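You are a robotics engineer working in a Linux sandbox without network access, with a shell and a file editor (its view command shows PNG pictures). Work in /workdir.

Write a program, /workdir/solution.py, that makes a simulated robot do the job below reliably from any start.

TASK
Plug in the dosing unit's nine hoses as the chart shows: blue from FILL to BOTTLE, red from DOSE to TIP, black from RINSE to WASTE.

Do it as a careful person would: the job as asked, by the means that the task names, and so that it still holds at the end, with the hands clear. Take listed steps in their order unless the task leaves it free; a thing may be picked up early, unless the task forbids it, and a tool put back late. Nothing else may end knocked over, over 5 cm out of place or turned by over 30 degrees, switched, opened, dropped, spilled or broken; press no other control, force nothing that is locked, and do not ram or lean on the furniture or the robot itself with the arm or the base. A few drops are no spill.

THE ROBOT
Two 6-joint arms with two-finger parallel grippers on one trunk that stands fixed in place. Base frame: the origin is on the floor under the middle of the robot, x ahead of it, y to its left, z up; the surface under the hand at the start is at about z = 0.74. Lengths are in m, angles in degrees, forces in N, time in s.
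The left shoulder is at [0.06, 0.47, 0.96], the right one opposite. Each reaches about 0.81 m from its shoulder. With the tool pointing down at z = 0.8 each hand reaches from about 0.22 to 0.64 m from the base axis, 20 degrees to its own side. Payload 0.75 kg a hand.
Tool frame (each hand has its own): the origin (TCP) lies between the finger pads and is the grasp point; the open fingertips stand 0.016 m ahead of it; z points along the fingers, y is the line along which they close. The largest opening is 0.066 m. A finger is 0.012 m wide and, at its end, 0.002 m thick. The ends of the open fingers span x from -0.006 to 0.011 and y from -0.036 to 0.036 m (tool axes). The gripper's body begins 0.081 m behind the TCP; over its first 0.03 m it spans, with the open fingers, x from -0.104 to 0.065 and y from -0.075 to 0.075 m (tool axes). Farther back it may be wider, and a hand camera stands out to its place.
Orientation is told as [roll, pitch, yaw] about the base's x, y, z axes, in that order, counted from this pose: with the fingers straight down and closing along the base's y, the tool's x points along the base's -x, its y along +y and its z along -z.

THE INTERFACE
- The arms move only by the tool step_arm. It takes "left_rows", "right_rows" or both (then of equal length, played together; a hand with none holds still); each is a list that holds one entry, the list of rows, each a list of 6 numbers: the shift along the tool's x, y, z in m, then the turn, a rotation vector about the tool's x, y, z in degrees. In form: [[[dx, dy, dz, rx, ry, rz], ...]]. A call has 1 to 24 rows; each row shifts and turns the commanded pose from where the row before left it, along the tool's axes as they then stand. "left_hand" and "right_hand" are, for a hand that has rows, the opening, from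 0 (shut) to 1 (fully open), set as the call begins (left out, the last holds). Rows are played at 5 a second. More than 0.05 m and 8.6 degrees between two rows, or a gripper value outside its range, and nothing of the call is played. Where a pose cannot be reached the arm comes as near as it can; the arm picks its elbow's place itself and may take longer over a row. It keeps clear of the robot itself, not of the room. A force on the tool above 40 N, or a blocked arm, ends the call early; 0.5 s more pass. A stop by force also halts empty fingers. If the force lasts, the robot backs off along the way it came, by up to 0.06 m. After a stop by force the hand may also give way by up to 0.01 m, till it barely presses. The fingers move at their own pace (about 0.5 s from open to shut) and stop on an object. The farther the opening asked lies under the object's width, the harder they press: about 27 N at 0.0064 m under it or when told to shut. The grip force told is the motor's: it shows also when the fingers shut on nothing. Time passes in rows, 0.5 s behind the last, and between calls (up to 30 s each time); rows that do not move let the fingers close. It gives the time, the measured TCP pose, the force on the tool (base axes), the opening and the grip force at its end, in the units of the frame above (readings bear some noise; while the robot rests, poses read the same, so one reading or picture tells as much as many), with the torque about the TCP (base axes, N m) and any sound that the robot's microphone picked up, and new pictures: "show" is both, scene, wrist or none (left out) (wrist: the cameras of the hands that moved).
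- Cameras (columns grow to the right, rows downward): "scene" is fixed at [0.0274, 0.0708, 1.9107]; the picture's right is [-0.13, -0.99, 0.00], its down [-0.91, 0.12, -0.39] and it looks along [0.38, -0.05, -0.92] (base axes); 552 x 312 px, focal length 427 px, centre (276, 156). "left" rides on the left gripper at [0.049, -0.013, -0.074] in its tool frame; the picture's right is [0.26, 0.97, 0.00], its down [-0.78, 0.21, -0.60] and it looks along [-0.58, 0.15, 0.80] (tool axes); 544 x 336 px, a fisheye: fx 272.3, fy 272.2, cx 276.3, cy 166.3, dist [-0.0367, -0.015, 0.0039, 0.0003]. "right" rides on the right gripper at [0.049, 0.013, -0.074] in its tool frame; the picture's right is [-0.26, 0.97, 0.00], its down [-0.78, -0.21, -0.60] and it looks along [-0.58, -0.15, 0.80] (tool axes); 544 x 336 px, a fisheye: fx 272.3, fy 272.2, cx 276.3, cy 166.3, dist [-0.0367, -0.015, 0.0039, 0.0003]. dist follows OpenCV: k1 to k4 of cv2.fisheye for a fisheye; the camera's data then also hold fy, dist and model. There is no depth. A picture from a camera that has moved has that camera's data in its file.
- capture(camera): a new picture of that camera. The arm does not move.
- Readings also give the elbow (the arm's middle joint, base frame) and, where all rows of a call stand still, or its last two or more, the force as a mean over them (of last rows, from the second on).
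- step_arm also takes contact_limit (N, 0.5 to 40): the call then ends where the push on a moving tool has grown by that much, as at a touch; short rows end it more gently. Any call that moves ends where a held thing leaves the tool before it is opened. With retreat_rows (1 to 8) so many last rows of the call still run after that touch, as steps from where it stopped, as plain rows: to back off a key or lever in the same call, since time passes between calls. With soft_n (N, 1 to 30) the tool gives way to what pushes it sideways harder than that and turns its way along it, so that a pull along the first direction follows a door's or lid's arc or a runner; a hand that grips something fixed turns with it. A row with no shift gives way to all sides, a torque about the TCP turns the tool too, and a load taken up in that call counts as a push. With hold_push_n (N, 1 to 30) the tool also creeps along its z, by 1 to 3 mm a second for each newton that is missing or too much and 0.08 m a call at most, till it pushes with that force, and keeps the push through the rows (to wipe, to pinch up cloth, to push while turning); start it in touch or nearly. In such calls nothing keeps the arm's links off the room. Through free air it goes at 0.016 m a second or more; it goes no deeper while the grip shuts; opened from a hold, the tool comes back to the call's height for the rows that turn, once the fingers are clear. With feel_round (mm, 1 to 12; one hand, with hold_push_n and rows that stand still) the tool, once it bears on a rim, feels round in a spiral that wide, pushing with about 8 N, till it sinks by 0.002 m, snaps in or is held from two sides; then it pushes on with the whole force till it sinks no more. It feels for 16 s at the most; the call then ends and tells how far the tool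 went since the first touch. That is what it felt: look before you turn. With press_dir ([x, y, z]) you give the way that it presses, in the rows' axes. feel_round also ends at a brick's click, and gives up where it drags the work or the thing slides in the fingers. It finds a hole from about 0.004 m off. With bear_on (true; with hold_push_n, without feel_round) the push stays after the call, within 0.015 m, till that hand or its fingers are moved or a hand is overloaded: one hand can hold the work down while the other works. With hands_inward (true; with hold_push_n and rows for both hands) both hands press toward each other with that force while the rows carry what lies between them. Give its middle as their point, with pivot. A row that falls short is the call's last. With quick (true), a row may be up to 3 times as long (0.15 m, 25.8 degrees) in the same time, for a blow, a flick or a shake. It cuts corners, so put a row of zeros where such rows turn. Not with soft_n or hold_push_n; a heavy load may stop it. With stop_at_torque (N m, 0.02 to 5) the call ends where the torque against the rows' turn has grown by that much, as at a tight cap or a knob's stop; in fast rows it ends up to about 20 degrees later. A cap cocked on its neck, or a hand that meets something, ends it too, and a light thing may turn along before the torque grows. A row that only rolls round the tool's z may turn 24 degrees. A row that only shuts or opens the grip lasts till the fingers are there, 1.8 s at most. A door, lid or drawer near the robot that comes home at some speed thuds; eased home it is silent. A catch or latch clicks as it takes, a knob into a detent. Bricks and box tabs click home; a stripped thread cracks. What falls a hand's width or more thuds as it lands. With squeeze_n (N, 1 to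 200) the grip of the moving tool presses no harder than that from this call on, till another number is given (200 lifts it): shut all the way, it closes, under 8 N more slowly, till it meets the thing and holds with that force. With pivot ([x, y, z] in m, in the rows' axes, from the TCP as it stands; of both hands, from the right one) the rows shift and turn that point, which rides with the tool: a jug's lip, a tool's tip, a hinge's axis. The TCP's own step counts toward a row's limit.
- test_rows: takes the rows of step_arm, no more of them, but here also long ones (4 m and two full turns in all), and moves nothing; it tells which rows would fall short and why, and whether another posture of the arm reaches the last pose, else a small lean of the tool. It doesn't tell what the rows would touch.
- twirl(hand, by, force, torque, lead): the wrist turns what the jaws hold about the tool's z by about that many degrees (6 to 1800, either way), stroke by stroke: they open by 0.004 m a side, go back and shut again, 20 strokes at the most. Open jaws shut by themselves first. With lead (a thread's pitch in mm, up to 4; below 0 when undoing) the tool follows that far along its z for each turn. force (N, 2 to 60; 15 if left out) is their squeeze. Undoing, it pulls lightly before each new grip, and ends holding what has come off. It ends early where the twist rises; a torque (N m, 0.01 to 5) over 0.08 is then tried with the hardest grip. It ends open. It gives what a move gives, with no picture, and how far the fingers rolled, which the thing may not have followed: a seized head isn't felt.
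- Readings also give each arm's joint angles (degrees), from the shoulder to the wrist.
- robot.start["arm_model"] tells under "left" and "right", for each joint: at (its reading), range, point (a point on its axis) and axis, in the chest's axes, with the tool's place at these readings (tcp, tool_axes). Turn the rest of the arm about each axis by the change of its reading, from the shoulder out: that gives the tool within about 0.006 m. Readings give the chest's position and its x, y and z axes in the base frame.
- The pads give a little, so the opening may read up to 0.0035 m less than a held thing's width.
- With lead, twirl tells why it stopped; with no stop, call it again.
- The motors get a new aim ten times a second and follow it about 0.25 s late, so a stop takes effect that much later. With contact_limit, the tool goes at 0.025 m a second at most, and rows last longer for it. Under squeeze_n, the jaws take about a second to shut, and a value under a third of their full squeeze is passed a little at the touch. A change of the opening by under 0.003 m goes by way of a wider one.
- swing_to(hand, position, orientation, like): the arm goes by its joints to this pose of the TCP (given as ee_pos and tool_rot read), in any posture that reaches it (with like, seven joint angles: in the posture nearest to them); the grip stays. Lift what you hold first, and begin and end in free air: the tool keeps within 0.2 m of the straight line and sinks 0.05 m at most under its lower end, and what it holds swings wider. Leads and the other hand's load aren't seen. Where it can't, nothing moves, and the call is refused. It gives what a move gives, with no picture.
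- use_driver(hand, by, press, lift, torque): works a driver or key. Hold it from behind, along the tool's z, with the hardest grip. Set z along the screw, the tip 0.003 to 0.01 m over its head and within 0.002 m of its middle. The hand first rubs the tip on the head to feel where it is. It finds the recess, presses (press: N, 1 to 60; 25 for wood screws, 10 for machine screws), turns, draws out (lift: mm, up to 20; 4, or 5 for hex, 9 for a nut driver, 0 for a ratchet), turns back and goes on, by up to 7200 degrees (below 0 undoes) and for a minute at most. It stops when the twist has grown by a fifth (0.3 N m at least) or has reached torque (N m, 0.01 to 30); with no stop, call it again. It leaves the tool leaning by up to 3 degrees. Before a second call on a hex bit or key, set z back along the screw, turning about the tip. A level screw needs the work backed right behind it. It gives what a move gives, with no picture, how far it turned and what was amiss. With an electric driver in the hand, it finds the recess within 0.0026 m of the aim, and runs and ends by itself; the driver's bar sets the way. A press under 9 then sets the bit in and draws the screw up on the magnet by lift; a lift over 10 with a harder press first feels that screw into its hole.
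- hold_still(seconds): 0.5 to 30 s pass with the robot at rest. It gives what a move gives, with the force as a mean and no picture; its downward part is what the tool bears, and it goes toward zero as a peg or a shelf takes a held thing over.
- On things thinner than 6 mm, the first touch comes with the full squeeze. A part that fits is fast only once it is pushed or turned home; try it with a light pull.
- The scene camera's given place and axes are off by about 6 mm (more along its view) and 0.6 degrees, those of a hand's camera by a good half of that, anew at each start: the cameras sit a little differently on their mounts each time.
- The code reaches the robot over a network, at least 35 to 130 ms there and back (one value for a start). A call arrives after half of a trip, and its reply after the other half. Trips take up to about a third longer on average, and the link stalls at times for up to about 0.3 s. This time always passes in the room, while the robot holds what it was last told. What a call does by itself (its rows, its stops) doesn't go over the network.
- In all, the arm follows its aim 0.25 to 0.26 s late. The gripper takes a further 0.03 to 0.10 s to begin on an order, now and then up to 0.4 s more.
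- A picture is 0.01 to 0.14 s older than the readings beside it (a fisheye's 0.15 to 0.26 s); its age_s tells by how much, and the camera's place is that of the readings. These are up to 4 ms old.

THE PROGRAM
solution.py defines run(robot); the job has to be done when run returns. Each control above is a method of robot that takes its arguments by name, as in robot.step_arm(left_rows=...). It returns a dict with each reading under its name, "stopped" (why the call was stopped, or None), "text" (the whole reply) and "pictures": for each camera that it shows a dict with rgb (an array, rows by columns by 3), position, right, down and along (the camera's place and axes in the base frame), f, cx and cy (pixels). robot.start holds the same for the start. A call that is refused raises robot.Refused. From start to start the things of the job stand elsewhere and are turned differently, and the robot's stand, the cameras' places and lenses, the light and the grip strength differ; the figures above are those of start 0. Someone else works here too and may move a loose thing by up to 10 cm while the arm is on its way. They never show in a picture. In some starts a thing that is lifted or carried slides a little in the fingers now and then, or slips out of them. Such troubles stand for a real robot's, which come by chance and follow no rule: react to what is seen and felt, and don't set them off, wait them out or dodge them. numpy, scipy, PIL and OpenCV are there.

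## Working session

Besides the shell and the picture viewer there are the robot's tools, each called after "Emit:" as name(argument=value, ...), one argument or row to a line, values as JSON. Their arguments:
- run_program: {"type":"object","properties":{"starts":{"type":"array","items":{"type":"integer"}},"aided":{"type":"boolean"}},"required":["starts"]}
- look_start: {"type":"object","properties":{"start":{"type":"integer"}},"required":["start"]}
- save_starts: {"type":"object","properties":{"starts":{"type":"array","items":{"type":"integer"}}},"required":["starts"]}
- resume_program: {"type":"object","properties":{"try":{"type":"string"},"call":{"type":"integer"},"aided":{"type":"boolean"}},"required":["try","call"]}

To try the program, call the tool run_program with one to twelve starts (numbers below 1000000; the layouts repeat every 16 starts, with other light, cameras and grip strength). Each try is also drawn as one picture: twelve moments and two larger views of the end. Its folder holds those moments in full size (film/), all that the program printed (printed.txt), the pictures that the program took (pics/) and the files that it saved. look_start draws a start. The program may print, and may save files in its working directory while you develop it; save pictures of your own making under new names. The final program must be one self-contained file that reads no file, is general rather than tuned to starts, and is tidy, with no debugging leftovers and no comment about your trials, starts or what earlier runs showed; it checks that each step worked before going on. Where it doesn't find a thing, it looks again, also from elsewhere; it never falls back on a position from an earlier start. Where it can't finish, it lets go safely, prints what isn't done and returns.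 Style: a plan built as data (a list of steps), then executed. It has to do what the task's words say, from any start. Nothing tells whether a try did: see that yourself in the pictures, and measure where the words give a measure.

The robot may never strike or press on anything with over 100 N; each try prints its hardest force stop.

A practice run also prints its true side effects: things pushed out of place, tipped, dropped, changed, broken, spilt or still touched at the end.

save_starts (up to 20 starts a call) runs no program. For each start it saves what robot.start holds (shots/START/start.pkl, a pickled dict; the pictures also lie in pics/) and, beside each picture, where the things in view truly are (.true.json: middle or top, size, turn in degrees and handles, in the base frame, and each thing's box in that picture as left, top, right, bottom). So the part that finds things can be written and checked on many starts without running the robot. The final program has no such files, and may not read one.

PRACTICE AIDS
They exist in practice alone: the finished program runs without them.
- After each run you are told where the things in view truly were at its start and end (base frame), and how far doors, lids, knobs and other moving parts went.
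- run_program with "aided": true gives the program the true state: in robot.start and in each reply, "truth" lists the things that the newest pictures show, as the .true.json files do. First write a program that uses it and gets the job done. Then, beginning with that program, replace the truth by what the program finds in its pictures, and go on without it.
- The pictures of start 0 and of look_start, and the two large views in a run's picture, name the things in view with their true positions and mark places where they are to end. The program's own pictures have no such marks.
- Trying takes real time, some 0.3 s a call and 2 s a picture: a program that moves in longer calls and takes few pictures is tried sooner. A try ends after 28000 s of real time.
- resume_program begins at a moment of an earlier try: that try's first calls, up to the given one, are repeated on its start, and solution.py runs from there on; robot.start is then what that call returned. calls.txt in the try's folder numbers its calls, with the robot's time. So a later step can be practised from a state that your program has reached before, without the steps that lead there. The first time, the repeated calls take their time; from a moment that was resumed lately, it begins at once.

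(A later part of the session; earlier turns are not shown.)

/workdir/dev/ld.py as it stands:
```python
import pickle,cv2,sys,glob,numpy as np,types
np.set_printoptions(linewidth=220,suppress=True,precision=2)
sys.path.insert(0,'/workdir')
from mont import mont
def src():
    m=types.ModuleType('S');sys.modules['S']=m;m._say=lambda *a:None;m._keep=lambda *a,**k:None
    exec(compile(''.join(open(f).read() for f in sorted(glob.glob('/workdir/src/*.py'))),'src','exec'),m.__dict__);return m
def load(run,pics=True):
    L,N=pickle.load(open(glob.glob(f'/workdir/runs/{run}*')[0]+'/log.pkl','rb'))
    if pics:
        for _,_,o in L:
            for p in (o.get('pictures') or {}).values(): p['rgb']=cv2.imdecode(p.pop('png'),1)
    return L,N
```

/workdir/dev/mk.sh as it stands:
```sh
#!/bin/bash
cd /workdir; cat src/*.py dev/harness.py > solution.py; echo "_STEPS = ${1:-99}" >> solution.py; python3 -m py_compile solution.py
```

```bash
cd /workdir; sed -n 1,330p src/f_job.py
```

```text
# ---------------------------------------------------------------- the job

# Where on the table the unit is searched for.
GUESSES = [(0.45, 0.0), (0.45, -0.11), (0.45, 0.11), (0.53, 0.0)]
# Poses of the right hand before the unit (place; yaw, tilt and roll in degrees) to sight the rings from.
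FIRST_LOOKS = [([-0.16, -0.04, 0.2], 15, 30, 0), ([-0.14, -0.09, 0.22], 25, 30, 0)]
SIGHTINGS = [([-0.09, -0.1, 0.13], 0, 10, 0), ([-0.07, -0.15, 0.06], 35, 15, -15), ([-0.06, -0.04, 0.06], -25, 20, 15),
             ([-0.04, -0.12, 0.035], 0, 25, 0), ([0.0, -0.12, 0.11], -10, 0, 20), ([-0.1, -0.25, 0.14], 50, 25, 0)]
STATIONS = [(-0.13, 0.25), (0.1, 0.26), (0.1, 0.42), (-0.13, 0.42)]
MORE_STATIONS = [(-0.13, 0.09), (-0.13, -0.06), (-0.04, 0.2), (0.18, 0.33), (-0.02, 0.34), (-0.19, 0.3)]
HELD_GAP, NARROW = (0.0095, 0.0147), 0.022
RUN_UP = 0.022
CARRY = 0.255
ATTEMPTS, ROUNDS = 3, 3


@dataclass
class Step:
    """One plug to seat. A lower socket takes a loose hose, an upper one that hose's free end."""
    hand: Hand
    colour: str
    socket: int
    partner: int
    fan: float

    @property
    def upper(self):
        return self.socket > 8

    @property
    def lower(self):
        return min(self.socket, self.partner)

    def __str__(self):
        name = ("BOTTLE", "TIP", "WASTE", "FILL", "DOSE", "RINSE")[COLOURS.index(self.colour) + 3 * self.upper]
        return f"{self.colour} hose into {MODULES[self.socket % 9 // 3]} {name}"


@dataclass
class Grasp:
    plug: Plug
    course: np.ndarray
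    hold: np.ndarray
    gap: float
    cost: float

    @property
    def pose(self):
        return self.plug.pose @ self.hold

    @property
    def hover(self):
        return self.plug.pose @ shifted(self.hold, [-0.035, 0, 0.065])


def hold_on(twist, tilt, roll, gap):
    """The tool's pose in a lying plug's frame, with its lowest fingertip just off the table."""
    hold = tool_pose([0, 0, 0], twist, tilt, roll)
    lift = -carried(hold, finger_points(gap)[:4])[:, 2].min() - 0.006
    return shifted(hold, -hold[:3, 2] * lift / -hold[2, 2])


def unrolled(held):
    """A plug's pose in the tool's frame, with its y along the line of the fingers' closing."""
    level = held.copy()
    level[:3, 2] = direction(np.cross(held[:3, 0], Y))
    level[:3, 1] = np.cross(level[:3, 2], held[:3, 0])
    return level


class Job:
    def __init__(self, robot):
        self.robot = robot
        arms = [Arm(robot, side) for side in ("left", "right")]
        self.calibration = Calibration(arms)
        self.hands = [Hand(arm, self.calibration) for arm in arms]
        self.bench = Bench()
        self.chart, self.partners, self.seated, self.laid = {}, {}, {}, {}
        self.hints = []
        self.busy = self.held = None

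    # ------------------------------------------------------------ getting ready

    def prepare(self):
        for hand in self.hands:
            hand.arm.swing(hand.park_pose)
        for hand in self.hands:
            self.busy = hand
            self.calibrate(hand)
            for x, y in STATIONS:
                self.look(hand, hand.view([x, y * hand.sign, LYING], 0.26))
            hand.park()
        self.busy = None
        if len(self.chart) < len(MODULES):
            raise Trouble("the chart could not be read")

    def sight(self, hand, camera, spread, least):
        """Adds a picture with so many points on rings to the calibration, and reads what it shows of the chart."""
        fit = track_rings(camera, range(len(SOCKETS)), (0.014, 0.005), spread)
        if fit is None or len(fit.fun) < least:
            return False
        self.calibration.add(hand.arm, camera, fit)
        self.calibration.update()
        for module in set(range(len(MODULES))) - set(self.chart):
            reading = read_chart(camera.nudged(fit.x), module)
            if reading:
                self.chart[module] = reading
        return True

    def find(self, hand):
        """Looks from one place after another till the rings are in sight."""
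        arm, known = hand.arm, self.calibration.unit
        guesses = [known] * (known is not None) + [frame([x, y, TABLE + SOCKET_HEIGHT]) for x, y in GUESSES]
        mount = fit_mount(arm, self.robot.start["pictures"][arm.side])
        for pose in filter(arm.reaches, [guess @ hand.mirrored(*look) for guess in guesses for look in FIRST_LOOKS]):
            camera = arm.move(pose, gap=FULL_GAP, look=True)
            mount, unit = mount or fit_mount(arm, camera.picture), find_unit(camera)
            _say("first look", mount is not None, None if unit is None else unit[:3, 3] * 1000)
            if mount is None or unit is None:
                continue
            self.calibration.mounts[arm], arm.mount = mount, mount[0]
            self.calibration.unit = unit if known is None else known
            if self.sight(hand, camera.seen_from(unit), (0.02, 0.06), 80):
                return
        raise Trouble("the unit was not found")

    def calibrate(self, hand):
        self.find(hand)
        arm, seen = hand.arm, 0
        for pose in (hand.mirrored(*look) for look in SIGHTINGS):
            if hand.allows(pose, FULL_GAP):
                seen += self.sight(hand, hand.go(pose, look=True), (0.01, 0.04), 20)
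        _say("calibrated", arm.side, seen, arm.offsets / DEG, self.calibration.unit[:3, 3] * 1000, self.calibration.fit.cost, self.chart.keys())
        if seen < 3:
            raise Trouble("the sockets were not seen well enough")

    def screens(self):
        """Boxes round the seated plugs and the finished loops."""
        boxes = [SOCKETS[k] + [[-0.036, -0.01, -0.01], [0, 0.01, 0.01]] for k in self.seated]
        for k in self.seated:
            if k < 9 and self.partners[k] in self.seated:
                low, high = sorted(SOCKETS[[k, self.partners[k]], 1])
                boxes.append(np.array([[-0.105, low - 0.012, -0.015], [0.0, high + 0.012, 0.06]]))
        return boxes

    def look(self, hand, pose):
        if pose is None:
            return None
        camera = hand.travel(pose, look=True)
        self.bench.update(camera, hand.tool, FULL_GAP, self.screens())
        _keep("look", side=hand.arm.side, pose=camera.pose, tool=hand.tool, seated=self.screens(), plugs=[(p.colour, p.pose, p.score) for p in self.bench.plugs])
        return camera

    def plan(self):
        """The middle module first; in each the lower sockets, from the side that the hoses are laid to."""
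        steps = []
        for module, hand in product((1, 2, 0), self.hands):
            pairs = [(3 * module + lower, 9 + 3 * module + upper, colour)
                     for colour, (lower, upper) in self.chart[module].items() if self.hand_for(module, colour) is hand]
            pairs.sort(key=lambda pair: hand.sign * pair[0])
            fans = np.array([92, 76, 60] if module != 1 else [78, 62, 50]) * DEG
            steps += [Step(hand, colour, lower, upper, fan) for (lower, upper, colour), fan in zip(pairs, fans)]
            pairs.sort(key=lambda pair: -hand.sign * pair[1])
            steps += [Step(hand, colour, upper, lower, 70 * DEG) for lower, upper, colour in pairs]
        return steps

    def hand_for(self, module, colour):
        """Each outer module has its own hand; the middle one that with more hose of the colour."""
        if module == 1:
            length = self.bench.maps[colour] > 0.5
            ends = sum(np.sign(plug.place[1]) for plug, _ in self.bench.hoses(colour))
            return self.hands[int(ends + 2 * np.sign(self.bench.points[length, 1]).mean() < 0)]
        return self.hands[module // 2]

    # ------------------------------------------------------------ picking up

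    def candidates(self, step):
        """The plugs that would do for a step, with their hoses' courses."""
        tied = {k: self.bench.hose_to(colour, k) for k, colour in self.seated.items()
                if colour == step.colour and self.partners[k] not in self.seated}
        if step.partner in tied:
            return [tied[step.partner]] if tied[step.partner] else []
        return [(plug, course) for plug, course in self.bench.hoses(step.colour)
                if not any(hose and hose[0] is plug for hose in tied.values())]

    def lookouts(self, step):
        """Poses from which to search for a step's plug, the likeliest first."""
        hand = step.hand
        if step.partner in self.seated:
            socket = SOCKETS[step.partner]
            laid = self.laid.get(step.partner, socket + hand.sign * Y) - socket
            first = (np.arctan2(abs(laid[1]), -laid[0]) + 65 * DEG) / 2
            for angle in first + np.array([0, -30, 30, -60, -90]) * DEG:
                place = [-0.15 * np.cos(angle), socket[1] + 0.15 * hand.sign * np.sin(angle), LYING]
                yield hand.view(place, 0.24, hand.sign * (np.pi - angle))
        for x, y in STATIONS + MORE_STATIONS:
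            yield hand.view([x, y * hand.sign, LYING], 0.26)

    def grasp_of(self, hand, plug, course, tied):
        """The best way to take a plug, or None. A tied hose must not be twisted on the way in."""
        room, doubt = self.bench.room(plug.pose, plug.colour), self.bench.doubt(plug)
        wide = float(np.clip(2 * (room - 0.0045), NARROW, 0.032))
        base = 1 - plug.score + 3 * max(0.02 - room, 0) / 0.02 + 10 * max(abs(plug.place[1]) - 0.42, 0) + doubt
        if doubt and base > 2.5:
            return None
        best_tilt = 20 - round(plug.pitch / DEG)
        options = sorted((abs(twist) / 25 + abs(lean) / 25 + abs(roll) / 5, twist, best_tilt + lean, roll)
                         for twist, lean, roll in product((0, 6, -6, 12, -12), (0, -7, 7), (0, 7, -7)))
        for cost, *angles in options:
            gap = NARROW if angles[2] else wide
            grasp = Grasp(plug, course, hold_on(*np.radians(angles), gap), gap, base + cost)
            if not (hand.margin(grasp.pose) > 1.5 * DEG and hand.allows(grasp.pose, gap)
                    and hand.allows(grasp.hover, FULL_GAP)):
                continue
            winding = hand.winding(grasp.pose)
            if abs(winding - hand.winding(grasp.hover)) < 1 and not (tied and abs(winding) > 200 * DEG):
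                return grasp
        return None

    def approach(self, step):
        """Hovers over the plug for a step, once a picture from there has shown that it can be taken."""
        hand, target = step.hand, None
        lookouts = (pose for pose in self.lookouts(step) if pose is not None)
        while self.hints:
            self.look(hand, hand.view([*self.hints.pop()[:2], LYING], 0.24))
        for _ in range(22):
            grasps = [self.grasp_of(hand, *hose, step.partner in self.seated) for hose in self.candidates(step)]
            grasps = sorted((grasp for grasp in grasps if grasp and hand.gets_to(grasp.hover)), key=lambda grasp: grasp.cost)
            here = [grasp for grasp in grasps if target and grasp.plug.is_like(target.plug)
                    and grasp.cost < grasps[0].cost + 0.6]
            if here and abs(hand.winding(here[0].pose) - hand.winding(hand.tool)) < 30 * DEG:
                return here[0]
            target = next(iter(here + grasps), None)
            pose = target.hover if target else next(lookouts, None)
            if pose is None:
                break
            _say("hover", target.plug.place * 1000, heading(target.plug.pose) / DEG, "pitch", target.plug.pitch / DEG, "cost", target.cost, "gap", target.gap * 1000) if target else _say("search")
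            self.look(hand, pose)
        raise Missing(f"no {step.colour} plug lies where it can be taken")

    def relocate(self, camera, plug):
        """Finds a lying plug again from close by."""
        score, pose, roll = search_plug(camera, plug.colour, plug.pose, lattice(0.008, 0.005, 0, step=0.0007),
                                        lying_turns((0, 4, -4, 8, -8), (0, 6, 12, 18)), True)
        pose = fit_plug(camera, plug.colour, pose, roll, LYING_SPREAD, True)
        _say("  relocate", difference(plug.pose, pose)[:3] * 1000, difference(plug.pose, pose)[3:] / DEG, score)
        _keep("plug", pose=camera.pose, colour=plug.colour, plug=pose, roll=roll, prior=plug.pose)
        if score < 0.17:
            raise Trouble("the plug is no longer where it lay")
        plug.set(pose)

    def straddle(self, hand, grasp):
        """Sets the fingertips on the table to both sides of a plug. The touch tells the table's true height."""
        above = shifted(grasp.pose, 0.016 * Z)
        camera = hand.go(shifted(above, 0.015 * Z), above, pace=0.6, gap=grasp.gap, look=True)
        self.relocate(camera, grasp.plug)
        if grasp.plug.pitch > 5 * DEG:
            grasp = self.grasp_of(hand, grasp.plug, grasp.course, False) or grasp
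            hand.go(shifted(grasp.pose, 0.016 * Z), pace=0.4, gap=grasp.gap)
        for _ in range(3):
            hand.settle(shifted(grasp.pose, 0.013 * Z), 0.0015, 3)
            hand.go(shifted(grasp.pose, 0.002 * Z), pace=0.2)
            hand.touch()
            rise, sight = hand.tool[2, 3] - grasp.pose[2, 3], grasp.plug.place - camera.eye
            grasp.plug.pose = shifted(grasp.plug.pose, sight * min(rise, 0.0015) / sight[2])
            miss = carried(inverse(grasp.plug.pose), hand.tool[:3, 3]) - grasp.hold[:3, 3]
            _say("  down", rise * 1000, miss * 1000, hand.arm.force)
            if rise > 0.004:
                break
            if -0.005 < miss[0] < 0.0035 and abs(miss[1]) < 0.005:
                return
            hand.go(shifted(hand.tool, 0.013 * Z), pace=0.3)
        raise Trouble("the fingers did not get round the plug")

    def pick(self, hand, grasp):
        """Takes a plug and lifts it a little; gives its pose in the tool's frame."""
        self.bench.plugs.remove(grasp.plug)
        self.bench.misses.append(grasp.plug.place)
        self.straddle(hand, grasp)
        hand.arm.grip(0.0)
        self.check_grip(hand)
        held = inverse(hand.tool) @ grasp.plug.pose @ tipped(grasp.plug.pitch)
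        held[1, 3], held[1, 0] = 0, 0
        held[:3, 0] = direction(held[:3, 0])
        self.held = unrolled(held)
        self.bench.forget(grasp.plug, grasp.course)
        held = self.in_hand(hand, hand.go(shifted(hand.tool, 0.03 * Z), pace=0.4, look=True), grasp.plug.colour, True)
        self.bench.misses.pop()
        return held

    def holds(self, hand):
        return HELD_GAP[0] < hand.arm.gap < HELD_GAP[1]

    def check_grip(self, hand):
        if not self.holds(hand):
            raise Trouble(f"the {hand.arm.side} hand does not hold a plug")

    def in_hand(self, hand, camera, colour, fresh=False):
        """Measures how the plug sits between the fingers: on its corners or its flats, and if it has slid."""
        self.check_grip(hand)
        camera, gap = camera.at(hand.arm.mount), hand.arm.gap
        rolls = np.radians([0] if gap > 0.0127 else [30] if gap < 0.0118 else [-17, 17])
        turns = [(frame(turn=pitch * DEG * Y), roll, (pitch / 160) ** 2)
                 for pitch in sorted(range(-24, 25, 4), key=abs) for roll in rolls]
        shifts = lattice(0.009, 0, 0.006, step=0.0005)
        shifts = shifts[carried(self.held, shifts)[:, 2] < 0.018]
        prices = (norm(shifts / [0.048, 1, 0.024])) ** 2
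        wide = search_plug(camera, colour, self.held, shifts, turns, True, prices)
        near = search_plug(camera, colour, self.held, lattice(0.004 * fresh, 0, 0, step=0.0005), turns[:len(rolls)], True)
        slid = wide[0] > near[0] + (0.04 if fresh else 0.07)
        score, start, roll = wide if slid else near
        spread = (0.001, 0.0002, 0.0007 if slid or fresh else 0.0004, 0.1, 0.04, 0.005)
        fitted = fit_plug(camera, colour, start, roll, spread, True)
        _say("  held", fitted[:3, 3] * 1000, "off", difference(self.held, fitted) * ([1000] * 3 + [57.3] * 3), "scores", near[0], wide[0], "SLID" * int(slid), gap * 1000)
        _keep("held", side=hand.arm.side, pose=camera.pose, colour=colour, plug=fitted, prior=self.held, roll=roll)
        if slid and score < 0.18:
            raise Trouble("the plug has shifted in the fingers")
        if slid or fresh:
            self.held = unrolled(fitted)
        return unrolled(fitted)

    # ------------------------------------------------------------ carrying

    def landing(self, step):
        """Where best to set down the free plug of a hose in a lower socket, and the pose that it springs back to."""
        hand, options = step.hand, []
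        for angle in np.arange(48, 101, 4) * DEG:
            chord = 0.235 - 0.017 * angle ** 2
            place = seat(step.lower, HOME_DEPTH)[:3, 3] + [-chord * np.cos(angle), hand.sign * chord * np.sin(angle), LYING]
            rest = frame(place - [0.066 * (angle - 44 * DEG), 0.026 * hand.sign, 0], hand.sign * (np.pi - 1.36 * angle) * Z)
```

```bash
cd /workdir; sed -n 331,640p src/f_job.py
```

```text
            if box_distance(place, UNIT_BOXES) < 0.045:
                continue
            cost = abs(angle - step.fan) / (20 * DEG) + self.bench.crowding(rest[:3, 3]) + self.bench.crowding(place) / 4
            cost += sum(2 * np.exp(-(norm(rest[:3, 3] - other) / 0.035) ** 2) for other in self.laid.values())
            for turn in (0, 12 * DEG):
                pose = rest @ hold_on(-hand.sign * turn, 20 * DEG, 0, 0.03)
                cost += 0 if hand.allows(pose, 0.03) and abs(hand.winding(pose)) < 200 * DEG else 1
            options.append((cost, angle, place, rest))
        _say("landing", min(options)[0], min(options)[1] / DEG, min(options)[3][:3, 3] * 1000, [round(o[0], 1) for o in options])
        return min(options)[2:]

    def entry(self, hand, socket, held):
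        """The turn of the plug about its axis that leaves the arm most room at a socket."""
        options = []
        for roll in np.array([0, 8, -8, 16, -16, 24, -24]) * DEG:
            poses = [seat(socket, depth) @ frame(turn=roll * X) @ inverse(held) for depth in (-0.015, HOME_DEPTH)]
            if hand.clearance(poses[1], HELD_GAP[1]) > 0.001:
                options.append((min(*map(hand.margin, poses), 10 * DEG) - 0.3 * abs(roll), roll))
        if not options or max(options)[0] < -8 * DEG:
            raise Trouble("the plug sits too askew in the fingers")
        return frame(turn=max(options)[1] * X)

    def carry_loose(self, step, grasp, held, before):
        """Lifts a hose clear, sets its free plug down beside the unit and leads the held one in."""
        hand, start, grip = step.hand, step.hand.tool, inverse(held)
        landing, rest = self.landing(step)
        inward = direction((before[:3, 3] - 0.03 * X - landing) * [1, 1, 0])
        yaw = np.arctan2(inward[1], inward[0])
        arc = [frame(landing + radius * (np.cos(rise * DEG) * inward + np.sin(rise * DEG) * Z), share * yaw * Z) @ grip
               for radius, rise, share in ((0.262, 78, 1), (0.218, 68, 1), (0.214, 50, 0.9), (0.205, 32, 0.5))]
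        routes = []
        for share, hub in product((0.4, 0.2, 0, -0.2), (False, True)):
            place = start[:3, 3] + share * (grasp.course[-1] - grasp.plug.place)
            place[1:] = np.clip(place[1], -0.42, 0.42), CARRY
            top = hand.above(shifted(start, place - start[:3, 3]), CARRY)
            routes.append([top, *(hand.hubs(start, arc[0], CARRY) if hub else []), arc[0]])
        hand.go(*hand.first_clear(routes, HELD_GAP[1]), pace=0.7)
        self.laid[step.socket] = rest[:3, 3]
        return arc[1:] + [shifted(before, [-0.005, 0, 0.03])]

    def carry_tied(self, step, held, before):
        """The way for the free plug of a seated hose: round in a bow, over the other hoses."""
        hand, start, grip = step.hand, step.hand.tool, inverse(held)
        lower, upper, winding = SOCKETS[step.partner], SOCKETS[step.socket], hand.winding(start)
        side = np.sign(winding if abs(winding) > np.pi / 2 else start[1, 3] - lower[1])
        bow = [frame([-0.065, lower[1] + 0.14 * side, 0.05], np.clip(winding, -50 * DEG, 50 * DEG) * Z) @ grip,
               frame([-0.04, upper[1] + 0.05 * side, 0.088], np.clip(winding, -15 * DEG, 15 * DEG) * Z) @ grip]
        bow = [pose for pose in bow if hand.allows(pose, HELD_GAP[1])] + [shifted(before, [-0.01, 0, 0.025])]
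        lifts = [[], [shifted(start, [-0.01, 0, 0.04])], [shifted(start, [-0.03, 0.02 * side, 0.06])]]
        return hand.first_clear([lift + bow for lift in lifts], HELD_GAP[1])

    # ------------------------------------------------------------ plugging in

    def align(self, step, camera):
        """Corrects the unit's place from the rings in a picture and measures the plug again."""
        hand = step.hand
        near = [k for k in range(len(SOCKETS)) if k not in self.seated and norm(SOCKETS[k] - SOCKETS[step.socket]) < 0.13]
        camera = camera.at(hand.fix @ camera.pose)
        fit = track_rings(camera, near, (), (0.0007, 0.003))
        _keep("align", side=hand.arm.side, pose=camera.pose, near=near, socket=step.socket, x=None if fit is None else fit.x)
        if fit is not None:
            hand.fix = camera.pose @ inverse(camera.nudged(fit.x).pose)
        _say("  align", None if fit is None else len(fit.fun) - 6, (carried(hand.fix, SOCKETS[step.socket]) - SOCKETS[step.socket]) * 1000)
        return self.in_hand(hand, camera, step.colour)

    def steer(self, hand, mouth, nose):
        """Leads the nose (a point of the tool) up to a socket's mouth; whether it stands well before it."""
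        for depth, gain in ((-0.0095, 1.0), (-0.007, 0.8), (-0.0045, 0.7), (-0.0025, 0.6)):
            miss = mouth + depth * X - carried(hand.tool, nose)
            _say("    steer", (carried(hand.tool, nose) - mouth) * 1000)
            if miss[0] > 0.0005:
                hand.creep(miss * [1, gain, gain], X)
        _say("    steer", (carried(hand.tool, nose) - mouth) * 1000)
        return norm((mouth - carried(hand.tool, nose))[1:]) < 0.0015

    def push(self, hand, mouth, nose):
        """Pushes the nose along the socket's axis, harder while it sticks; whether it snapped in."""
        arm, start = hand.arm, hand.tool
        lead, force, snaps = arm.aim - arm.reading, 0.0, arm.heard("snap")
        line = (mouth + carried(start, nose)) / 2
        depths = [(carried(start, nose) - mouth)[0]]
        while force <= 15 and depths[-1] < HOME_DEPTH + 0.005 and self.holds(hand):
            snapped = arm.heard("snap") > snaps
            goal = [mouth[0] + depths[-1] + 0.0015, *line[1:]]
            try:
                hand.press(shifted(start, goal - carried(start, nose)), lead, nose, (force + snapped) * X)
            except Trouble as trouble:
                _say("    push stopped", trouble)
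                break
            depths.append((carried(hand.tool, nose) - mouth)[0])
            _say("    push", force, (carried(hand.tool, nose) - mouth) * 1000, difference(start, hand.tool)[3:] / DEG, arm.force, arm.gap * 1000, arm.heard("snap") - snaps)
            on_face = force > 7 and depths[-1] < min(0.002, depths[-4] + 0.001)
            if snapped or on_face:
                break
            force += 0.0 if depths[-1] > depths[-2] + 0.001 else 1.5
        return arm.heard("snap") > snaps

    def insert(self, step, route):
        hand, mouth = step.hand, SOCKETS[step.socket]
        camera = hand.go(*route, pace=0.6, look=True)
        asides, sight = [0.0, 0.0013, -0.0013], direction(mouth - camera.eye)
        for _ in range(7):
            held = self.align(step, camera)
            entry = self.entry(hand, step.socket, held) @ inverse(held)
            camera = hand.go(seat(step.socket, -RUN_UP) @ entry, seat(step.socket, -0.012) @ entry, pace=0.2, look=True)
            nose = carried(self.align(step, camera), NOSE * X)
            if self.steer(hand, mouth + asides[0] * Z, nose):
                aside = asides.pop(0)
                if self.push(hand, mouth + aside * Z, nose):
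                    _keep("home", side=hand.arm.side, tool=hand.tool, nose=nose, socket=step.socket)
                    return
                hand.relax()
                # Where the nose met the face tells how far along the line of sight it was misjudged.
                stall = (carried(hand.tool, nose) - mouth)[0]
                if aside == 0:
                    asides.insert(0, np.clip(stall * sight[2] / sight[0], -0.0018, 0.0022))
            camera = hand.go(shifted(hand.tool, (mouth[0] - RUN_UP - carried(hand.tool, nose)[0]) * X), pace=0.15, look=True)
            if not asides:
                break
        raise Trouble("the plug would not go in")

    def release(self, step):
        hand = step.hand
        self.seated[step.socket] = step.colour
        self.laid.pop(step.partner, None)
        if step.partner not in self.seated:
            self.bench.expect(step.colour, SOCKETS[step.socket])
        hand.relax()
        hand.arm.grip(0.025)
        clear = hand.tool @ frame(-0.022 * Z)
        hand.go(clear, hand.above(shifted(clear, [-0.013, 0, 0.03]), 0), pace=0.4)
        hand.resync()
        _say("  seated", hand.arm.sounds[-2:])

    def connect(self, step):
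        hand = step.hand
        grasp = self.approach(step)
        held = self.pick(hand, grasp)
        before = seat(step.socket, -RUN_UP) @ self.entry(hand, step.socket, held) @ inverse(held)
        if step.partner in self.seated:
            route = self.carry_tied(step, held, before)
        else:
            route = self.carry_loose(step, grasp, held, before)
        self.insert(step, route + [before])
        self.release(step)

    def pinch_for(self, step, rest):
        """A place, near its plug if possible, to pinch a hose for a step: the hose, and poses to take and leave it."""
        hand, hoses, tied = step.hand, self.candidates(step), step.partner in self.seated
        if tied and not hoses:
            hoses = [self.bench.hose_from(step.colour, step.partner)]
        for index, (plug, course), flip, tilt in product(range(3, 12 if tied else 24), hoses, (0, np.pi), (0, 15, -15)):
            along = course[index - 1] - course[index + 1]
            place = frame(course[index], np.arctan2(along[1], along[0]) * Z)
            hold = frame(turn=flip * Z) @ hold_on(0, tilt * DEG, 0, NARROW)
            pinch, down = place @ hold, rest @ frame([-BODY - 0.006 * index, 0, 0.008]) @ hold
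            shown = self.bench.at(self.bench.maps[step.colour], course[index - 2:index + 5]).mean()
            if (shown > 0.55 and self.bench.room(place, step.colour) > 0.014
                    and hand.allows(pinch, NARROW) and hand.allows(down, NARROW)
                    and abs(hand.winding(down) - hand.winding(pinch)) < np.pi and hand.gets_to(raised(pinch, 0.035))):
                return (plug, course), pinch, down
        self.bench.misses.clear()
        raise Missing(f"no {step.colour} hose lies where it can be taken")

    def draw_out(self, step):
        """Pinches a hose whose plug cannot be taken where it lies, and lays that plug where there is room."""
        hand, (_, rest) = step.hand, self.landing(step)
        hose, pinch, down = self.pinch_for(step, rest)
        for _ in range(3):
            self.look(hand, raised(pinch, 0.035))
            hose, pinch, down = self.pinch_for(step, rest)
            if norm(pinch[:2, 3] - hand.tool[:2, 3]) < 0.025:
                break
        _say("draw out", pinch[:3, 3] * 1000, facing(pinch) / DEG, down[:3, 3] * 1000, facing(down) / DEG)
        hand.travel(raised(pinch, 0.035))
        hand.go(shifted(pinch, 0.013 * Z), pace=0.5, gap=NARROW)
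        hand.settle(shifted(pinch, 0.013 * Z), 0.0015, 3)
        hand.go(shifted(pinch, 0.002 * Z), pace=0.2)
        hand.touch()
        hand.arm.grip(0.001)
        _say("  pinched", hand.arm.gap * 1000)
        if not 0.002 < hand.arm.gap < 0.009:
            raise Trouble("the fingers did not get the hose")
        height = 0.02 if step.partner in self.seated else 0.1
        hand.go(*hand.first_clear([[raised(pinch, height), raised(down, height), down]], NARROW), pace=0.5)
        self.bench.forget(*hose)
        self.let_go(step)

    def put_down(self, step):
        """Lays the held plug on the table: below the hand, or where there is room if that is at the unit."""
        hand, tool = step.hand, step.hand.tool
        place, route = frame([*tool[:2, 3], LYING], facing(tool) * Z), []
        if box_distance(tool[:3, 3], UNIT_BOXES) < 0.05:
            hand.go(shifted(tool, -0.025 * X), pace=0.15)
            place, route = self.landing(step)[1], [raised(shifted(tool, -0.06 * X), 0.05)]
        down = shifted(place @ hold_on(0, 20 * DEG, 0, NARROW), 0.007 * Z)
        hand.go(*hand.first_clear([route + [raised(down, 0.03), down]], HELD_GAP[1]), pace=0.5)

    def let_go(self, step):
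        """Opens the hand, takes it up into free air, and notes where to look for what it held."""
        hand = step.hand
        with suppress(Trouble):
            hand.relax()
            hand.arm.grip(max(hand.arm.gap, 0.026))
        if step.socket not in self.seated and hand.tool[2, 3] < TRAVEL:
            self.hints.append(hand.tool[:3, 3])
        self.bench.expect(step.colour, hand.tool[:3, 3])
        for lift in ([0, 0, 0.02], [-0.02, 0, 0.02], [0.02, 0, 0.02]):
            with suppress(Trouble):
                hand.go(hand.above(shifted(hand.tool, lift), 0.05), pace=0.4)
                hand.resync()
                return

    def recover(self, step):
        """Lays down whatever the hand holds."""
        if step.socket not in self.seated:
            self.laid.pop(step.socket, None)
            with suppress(Trouble):
                step.hand.relax()
                if self.holds(step.hand):
                    self.put_down(step)
        self.let_go(step)

    # ------------------------------------------------------------ the whole

    def employ(self, hand):
        """Only one hand at a time is over the table's middle."""
        if self.busy not in (None, hand):
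            self.busy.park()
        self.busy = hand

    def inspect(self):
        """Looks at each module and strikes the sockets that show no plug off the list."""
        for module, hand in zip(range(len(MODULES)), (0, 0, 1)):
            hand, middle = self.hands[hand], (SOCKETS[3 * module + 1] + SOCKETS[3 * module + 10]) / 2
            self.employ(hand)
            pose = hand.view(middle, 0.17, -hand.sign * 10 * DEG, (12, 20, 5))
            if pose is None:
                continue
            camera = hand.travel(pose, look=True)
            _keep("inspect", side=hand.arm.side, pose=camera.pose, seated=dict(self.seated), module=module)
            for k in [k for k in range(18) if k % 9 // 3 == module]:
                match = ring_match(camera, grid(SOCKETS[k], Y, Z, 0.013, 0.013, 0.0005), 0.0005, k > 8).max()
                _say("inspect", k, float(match), k in self.seated)
                if match > 0.8 and k in self.seated:
                    self.bench.expect(self.seated.pop(k), SOCKETS[k])

    def attempt(self, step, last_resort):
        self.employ(step.hand)
        _say("=====", step, step.hand.arm.side)
        action = self.connect
        for _ in range(ATTEMPTS + last_resort):
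            try:
                action(step)
                action = self.connect
            except Missing as trouble:
                _say("TROUBLE", trouble)
                print(f"{step}: {trouble}")
                if not last_resort or action == self.draw_out:
                    return
                action = self.draw_out
            except Trouble as trouble:
                _say("TROUBLE", trouble)
                print(f"{step}: {trouble}")
                self.recover(step)
                action = self.connect
            finally:
                step.hand.fix = np.eye(4)
            if step.socket in self.seated:
                return

    def execute(self, steps):
        """Works through the steps. One that fails gets another turn after the others of its row of sockets."""
        self.partners = {a: b for step in steps for a, b in ((step.socket, step.partner), (step.partner, step.socket))}
        rows = [list(row) for _, row in groupby(steps, key=lambda step: (step.socket // 3, step.hand))]
        for _ in range(ROUNDS):
            for row in rows:
                for last_resort, step in product((False, True), row):
                    if step.socket not in self.seated and (step.partner in self.seated or not step.upper):
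                        self.attempt(step, last_resort)
            self.inspect()
            if len(self.seated) == len(steps):
                return


def run(robot):
    job, steps = Job(robot), []
    try:
        job.prepare()
        steps = job.plan()[:_STEPS]
        _say("plan", [(s.socket, s.colour, s.hand.arm.side[0]) for s in job.plan()], [(p.colour, round(p.place[1], 2)) for c in COLOURS for p, _ in job.bench.hoses(c)])
        job.execute(steps)
    except Trouble as trouble:
        _say("GAVE UP", trouble)
        print(f"Stopped: {trouble}")
    with suppress(Trouble):
        job.employ(None)
    left = [str(step) for step in steps if step.socket not in job.seated]
    print("Not done: " + (", ".join(left) or "all hoses") if left or not steps else "All nine hoses are plugged in.")
```

```bash
cd /workdir; ls runs | tail -8; cat shp.py; ls runs/020*/ | head -30; cat dev/x6.py
```

```text
019_start24
019_start25
019_start27
019_start28
019_start29
019_start31
020_start0
020_start1
import sys;sys.path.insert(0,'dev')
from ld import *
L,N=load(sys.argv[1]);ims=[];lab=[]
for c in sys.argv[4:]:
    for k,p in (L[int(c)][2].get('pictures') or {}).items():
        ims.append(np.uint8(255*(p['rgb'][...,::-1]/255.)**.8));lab.append(c+k[0])
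mont(ims,'v/a.png',int(sys.argv[2]),float(sys.argv[3]),labels=lab)
runs/020_start0/:
calls.txt
dbg.txt
film
film.png
log.pkl
pics
printed.txt
solution.py

runs/020_start1/:
calls.txt
dbg.txt
film
film.png
log.pkl
pics
printed.txt
solution.py


# ==== experiment: let go of the plug once in some steps, to exercise the recovery
_insert = Job.insert
_dropped = {}
def _insert_drop(self, step, route):
    n = len(_dropped)
    if step.socket in _dropped or (not step.upper and not _LOOSE):
        return _insert(self, step, route)
    hand = step.hand
    phase = _dropped[step.socket] = (sum(k > 8 for k in _dropped) if step.upper else sum(k < 9 for k in _dropped)) % 4
    if phase == 3:
        hand.go(*route, shifted(route[-1], 0.014 * X), pace=0.6)
    else:
        cut = [1, 2, len(route)][phase]
        hand.go(*route[:cut], pace=0.6)
    _say("DROP", phase, hand.tool[:3, 3] * 1000)
    hand.arm.grip(0.02)
    hand.arm.grip(0.0)
    raise Trouble("forced drop")
Job.insert = _insert_drop
_LOOSE = False
```

```bash
cd /workdir; python3 shp.py 020_start0 2 1.4 476 478 480 889; sed -n '/^\[46[0-9] /,/^\[50[0-9] /p' runs/020_start0/dbg.txt | cut -c1-150 | head -40; grep -n "inspect" runs/020_start0/dbg.txt | head -20
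```

```text
[460 934.1]   relocate [-0.02 -0.    0.  ] [-12.     0.31   0.27] 0.43
[462 936.1]     touch 0.0 [2.1 1.9 3.4]
[463 936.9]     touch -1.94 [1.5 1.1 2.6]
[464 937.8]     touch -2.76 [0.1 0.2 6.4]
[465 938.6]     touch -2.76 [-0.2  0.9 10.9]
[466 939.6]   down -0.69 [-1.08 -1.49 -0.  ] [-1.8 -1.8 -2. ]
[468 943.5]   held [-1.67 -0.06 12.04] off [ 0.52 -0.06  0.59 -0.1  -1.14 -0.28] scores 0.42 0.42  11.5
[469 948.3] DROP 3 [ 22.34 -82.91  65.5 ]
[471 951.1] TROUBLE forced drop
[476 958.9] search
[477 964.8] search
[478 968.4] search
[479 972.7] search
[482 986.0] search
[483 989.5] search
[485 998.4] search
[486 1002.2] search
[487 1005.6] search
[488 1009.3] search
[489 1013.6] search
[490 1017.0] search
[491 1021.3] search
[492 1025.3] search
[493 1029.1] search
[494 1033.7] TROUBLE no blue plug lies where it can be taken
[494 1033.7] ===== red hose into HARDNESS DOSE right
[494 1033.7] hover [-110.25 -286.69  -28.  ] -83.24 pitch 0.03 cost 0.08 gap 32.0
[496 1041.5]   relocate [-0.09  0.25  0.  ] [ 4.96 -0.18  0.15] 0.48
[498 1043.5]     touch 0.0 [-1.5 -0.6  3.7]
[499 1044.4]     touch -1.83 [-3.6 -2.4  2.9]
[500 1045.2]     touch -3.15 [-2.7 -1.1  3.7]
743:[886 1774.4] inspect 0 0.19 True
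744:[886 1774.4] inspect 1 0.16 True
745:[886 1774.4] inspect 2 0.46 True
746:[886 1774.4] inspect 9 0.21 True
747:[886 1774.4] inspect 10 0.16 True
748:[886 1774.4] inspect 11 0.53 True
749:[887 1777.1] inspect 3 0.24 True
750:[887 1777.1] inspect 4 0.44 True
751:[887 1777.1] inspect 5 0.1 True
752:[887 1777.1] inspect 12 0.23 True
753:[887 1777.1] inspect 13 0.28 True
754:[887 1777.1] inspect 14 0.58 True
755:[889 1785.5] inspect 6 0.51 True
756:[889 1785.5] inspect 7 0.14 True
757:[889 1785.5] inspect 8 0.26 True
758:[889 1785.5] inspect 15 0.94 False
759:[889 1785.5] inspect 16 0.21 True
760:[889 1785.5] inspect 17 0.55 True
798:[930 1968.9] inspect 0 0.2 True
799:[930 1968.9] inspect 1 0.11 True
```

View /workdir/runs/020_start0/film.png

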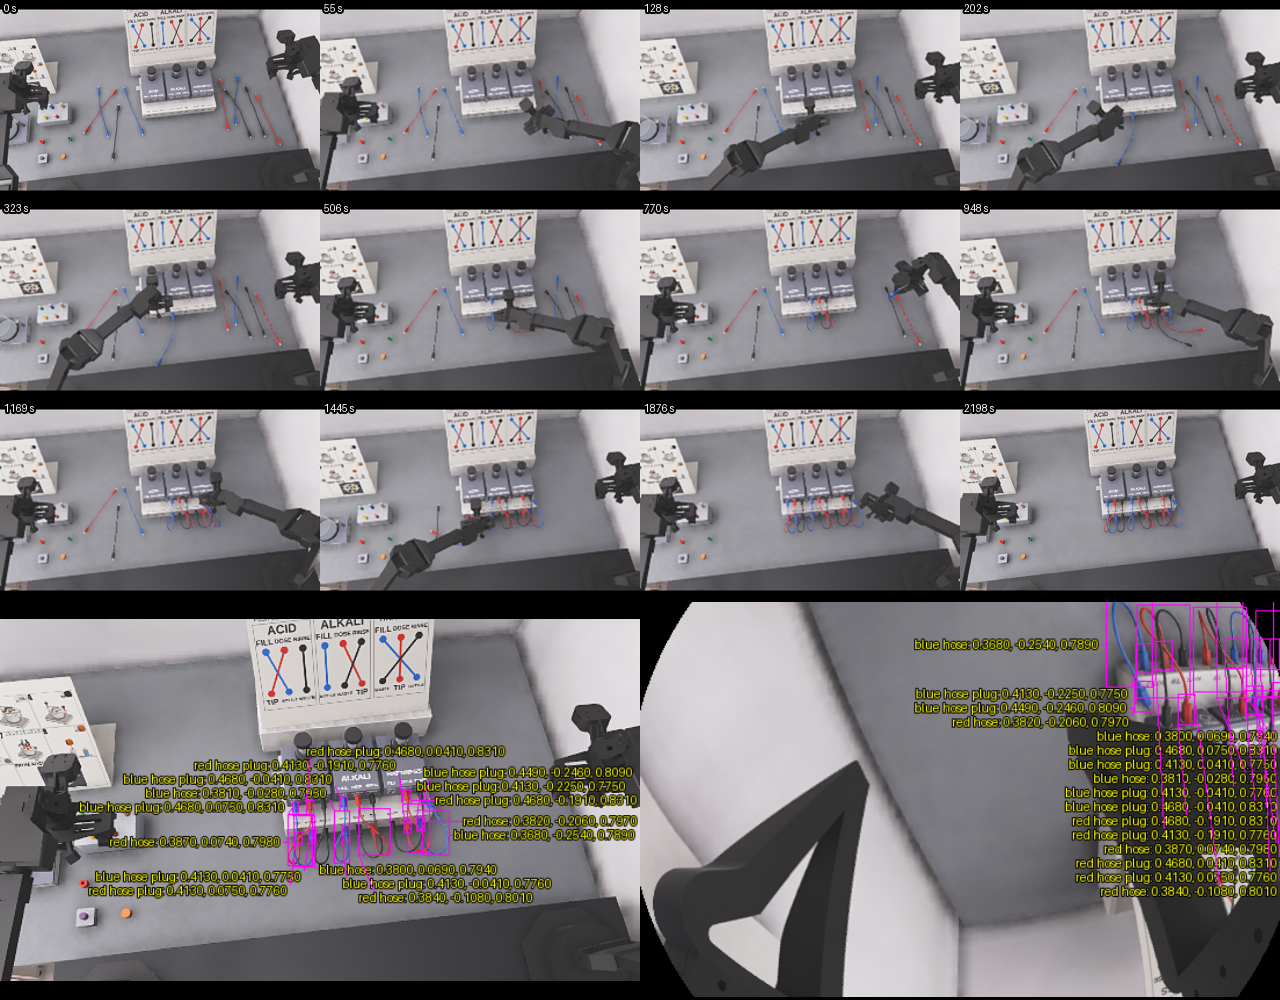

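View /workdir/v/a.png

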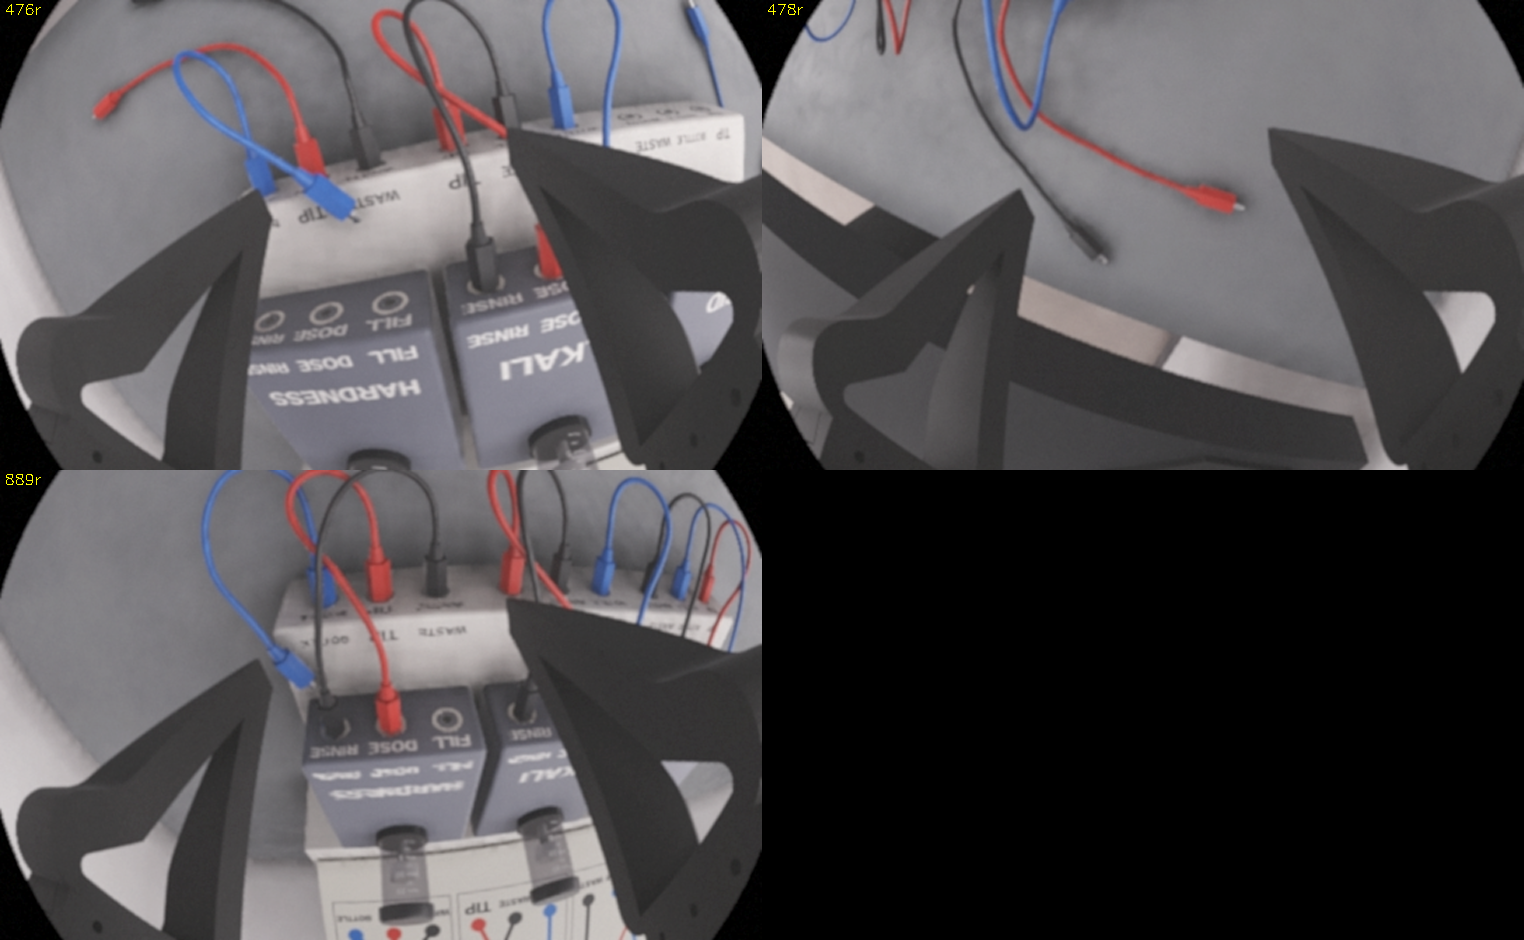

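```bash
cd /workdir; ls runs | tr '\n' ' '; echo; cat ov.sh; for r in runs/01[2-9]*; do n=$(grep -c "=====" $r/dbg.txt 2>/dev/null); s=$(grep -c SLID $r/dbg.txt 2>/dev/null); echo "$r steps=$n slid=$s $(grep -h TROUBLE $r/dbg.txt | cut -d' ' -f4- | sort | uniq -c | tr '\n' ';' | cut -c1-300)"; done
```

```text
002_start11 003_start0 004_start0 005_start0 005_start16 006_start0 007_start0 008_start0 009_start0 010_start2 010_start5 011_start2 011_start5 012_start0 013_start0 014_start16 014_start18 014_start2 014_start5 015_start1 015_start3 016_start4 016_start6 017_start10 017_start7 017_start8 017_start9 018_start11 018_start12 018_start13 018_start14 018_start15 018_start17 018_start8 018_start9 019_start24 019_start25 019_start27 019_start28 019_start29 019_start31 020_start0 020_start1 
#!/bin/bash
for r in "$@"; do echo "## $r"; grep -E "TROUBLE|GAVE|wall|SLID|search|draw out|pinched|stopped" runs/$r/dbg.txt | uniq | cut -c1-170; grep inspect runs/$r/dbg.txt | awk '{printf "%s:%s%s ", $4,$5,($6=="True"?"":"!")} END {print ""}'; done
runs/012_start0 steps=0 slid=0 
runs/013_start0 steps=0 slid=0 
runs/014_start16 steps=6 slid=3       1 the fingers did not get round the plug;      1 the plug sits too askew in the fingers;
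runs/014_start18 steps=6 slid=2       1 the fingers did not get round the plug;      4 the plug is no longer where it lay;
runs/014_start2 steps=6 slid=4       1 the fingers did not get round the plug;      4 the plug is no longer where it lay;
runs/014_start5 steps=6 slid=1       1 no blue plug lies where it can be taken;      1 the fingers did not get round the plug;      1 the left arm stopped: stopped in row 1 (left hand): the arm was blocked; the commanded pose is now the measured one;      3 the plug is no longer where it lay;
runs/015_start1 steps=18 slid=20       1 no black plug lies where it can be taken;      3 the plug would not go in;      1 the right arm stopped: stopped in row 12 (right hand): the arm was blocked (upper arm on something outside); the commanded pose is now the measured one;      1 the right arm stopped: stopped in row 3 (right han
runs/015_start3 steps=18 slid=8       1 the plug has shifted in the fingers;      2 the plug would not go in;      5 the right arm stopped: stopped in row 1 (right hand): the force on the tool passed its limit at 40 N (the readings are from after the stop); the commanded pose is now the measured one;
runs/016_start4 steps=18 slid=3       1 the plug would not go in;
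runs/016_start6 steps=18 slid=0 
runs/017_start10 steps=18 slid=4       1 the right hand does not hold a plug;
runs/017_start7 steps=18 slid=2 
runs/017_start8 steps=0 slid=0 
runs/017_start9 steps=0 slid=0 
runs/018_start11 steps=0 slid=0 
runs/018_start12 steps=0 slid=0 
runs/018_start13 steps=0 slid=0 
runs/018_start14 steps=0 slid=0 
runs/018_start15 steps=0 slid=0 
runs/018_start17 steps=0 slid=0 
runs/018_start8 steps=0 slid=0 
runs/018_start9 steps=0 slid=0 
runs/019_start24 steps=19 slid=0       2 no blue plug lies where it can be taken;
runs/019_start25 steps=18 slid=7       1 the left arm stopped: stopped in row 6 (left hand): the force on the tool passed its limit at 40 N (the readings are from after the stop); the commanded pose is now the measured one;      2 the plug is no longer where it lay;
runs/019_start27 steps=18 slid=4 
runs/019_start28 steps=24 slid=9       3 no blue hose lies where it can be taken;      6 no blue plug lies where it can be taken;      2 the fingers did not get round the plug;      1 the plug sits too askew in the fingers;      1 the right arm stopped: stopped in row 10 (right hand): the arm was blocked (hand on something outside)
runs/019_start29 steps=18 slid=2 
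runs/019_start31 steps=18 slid=5 
```

```bash
cd /workdir; dev/mk.sh; tail -2 solution.py; cp -r src dev/src_v5
```

```text
        _pickle.dump((_LOG, _NOTES), open('log.pkl', 'wb'))
_STEPS = 99
```

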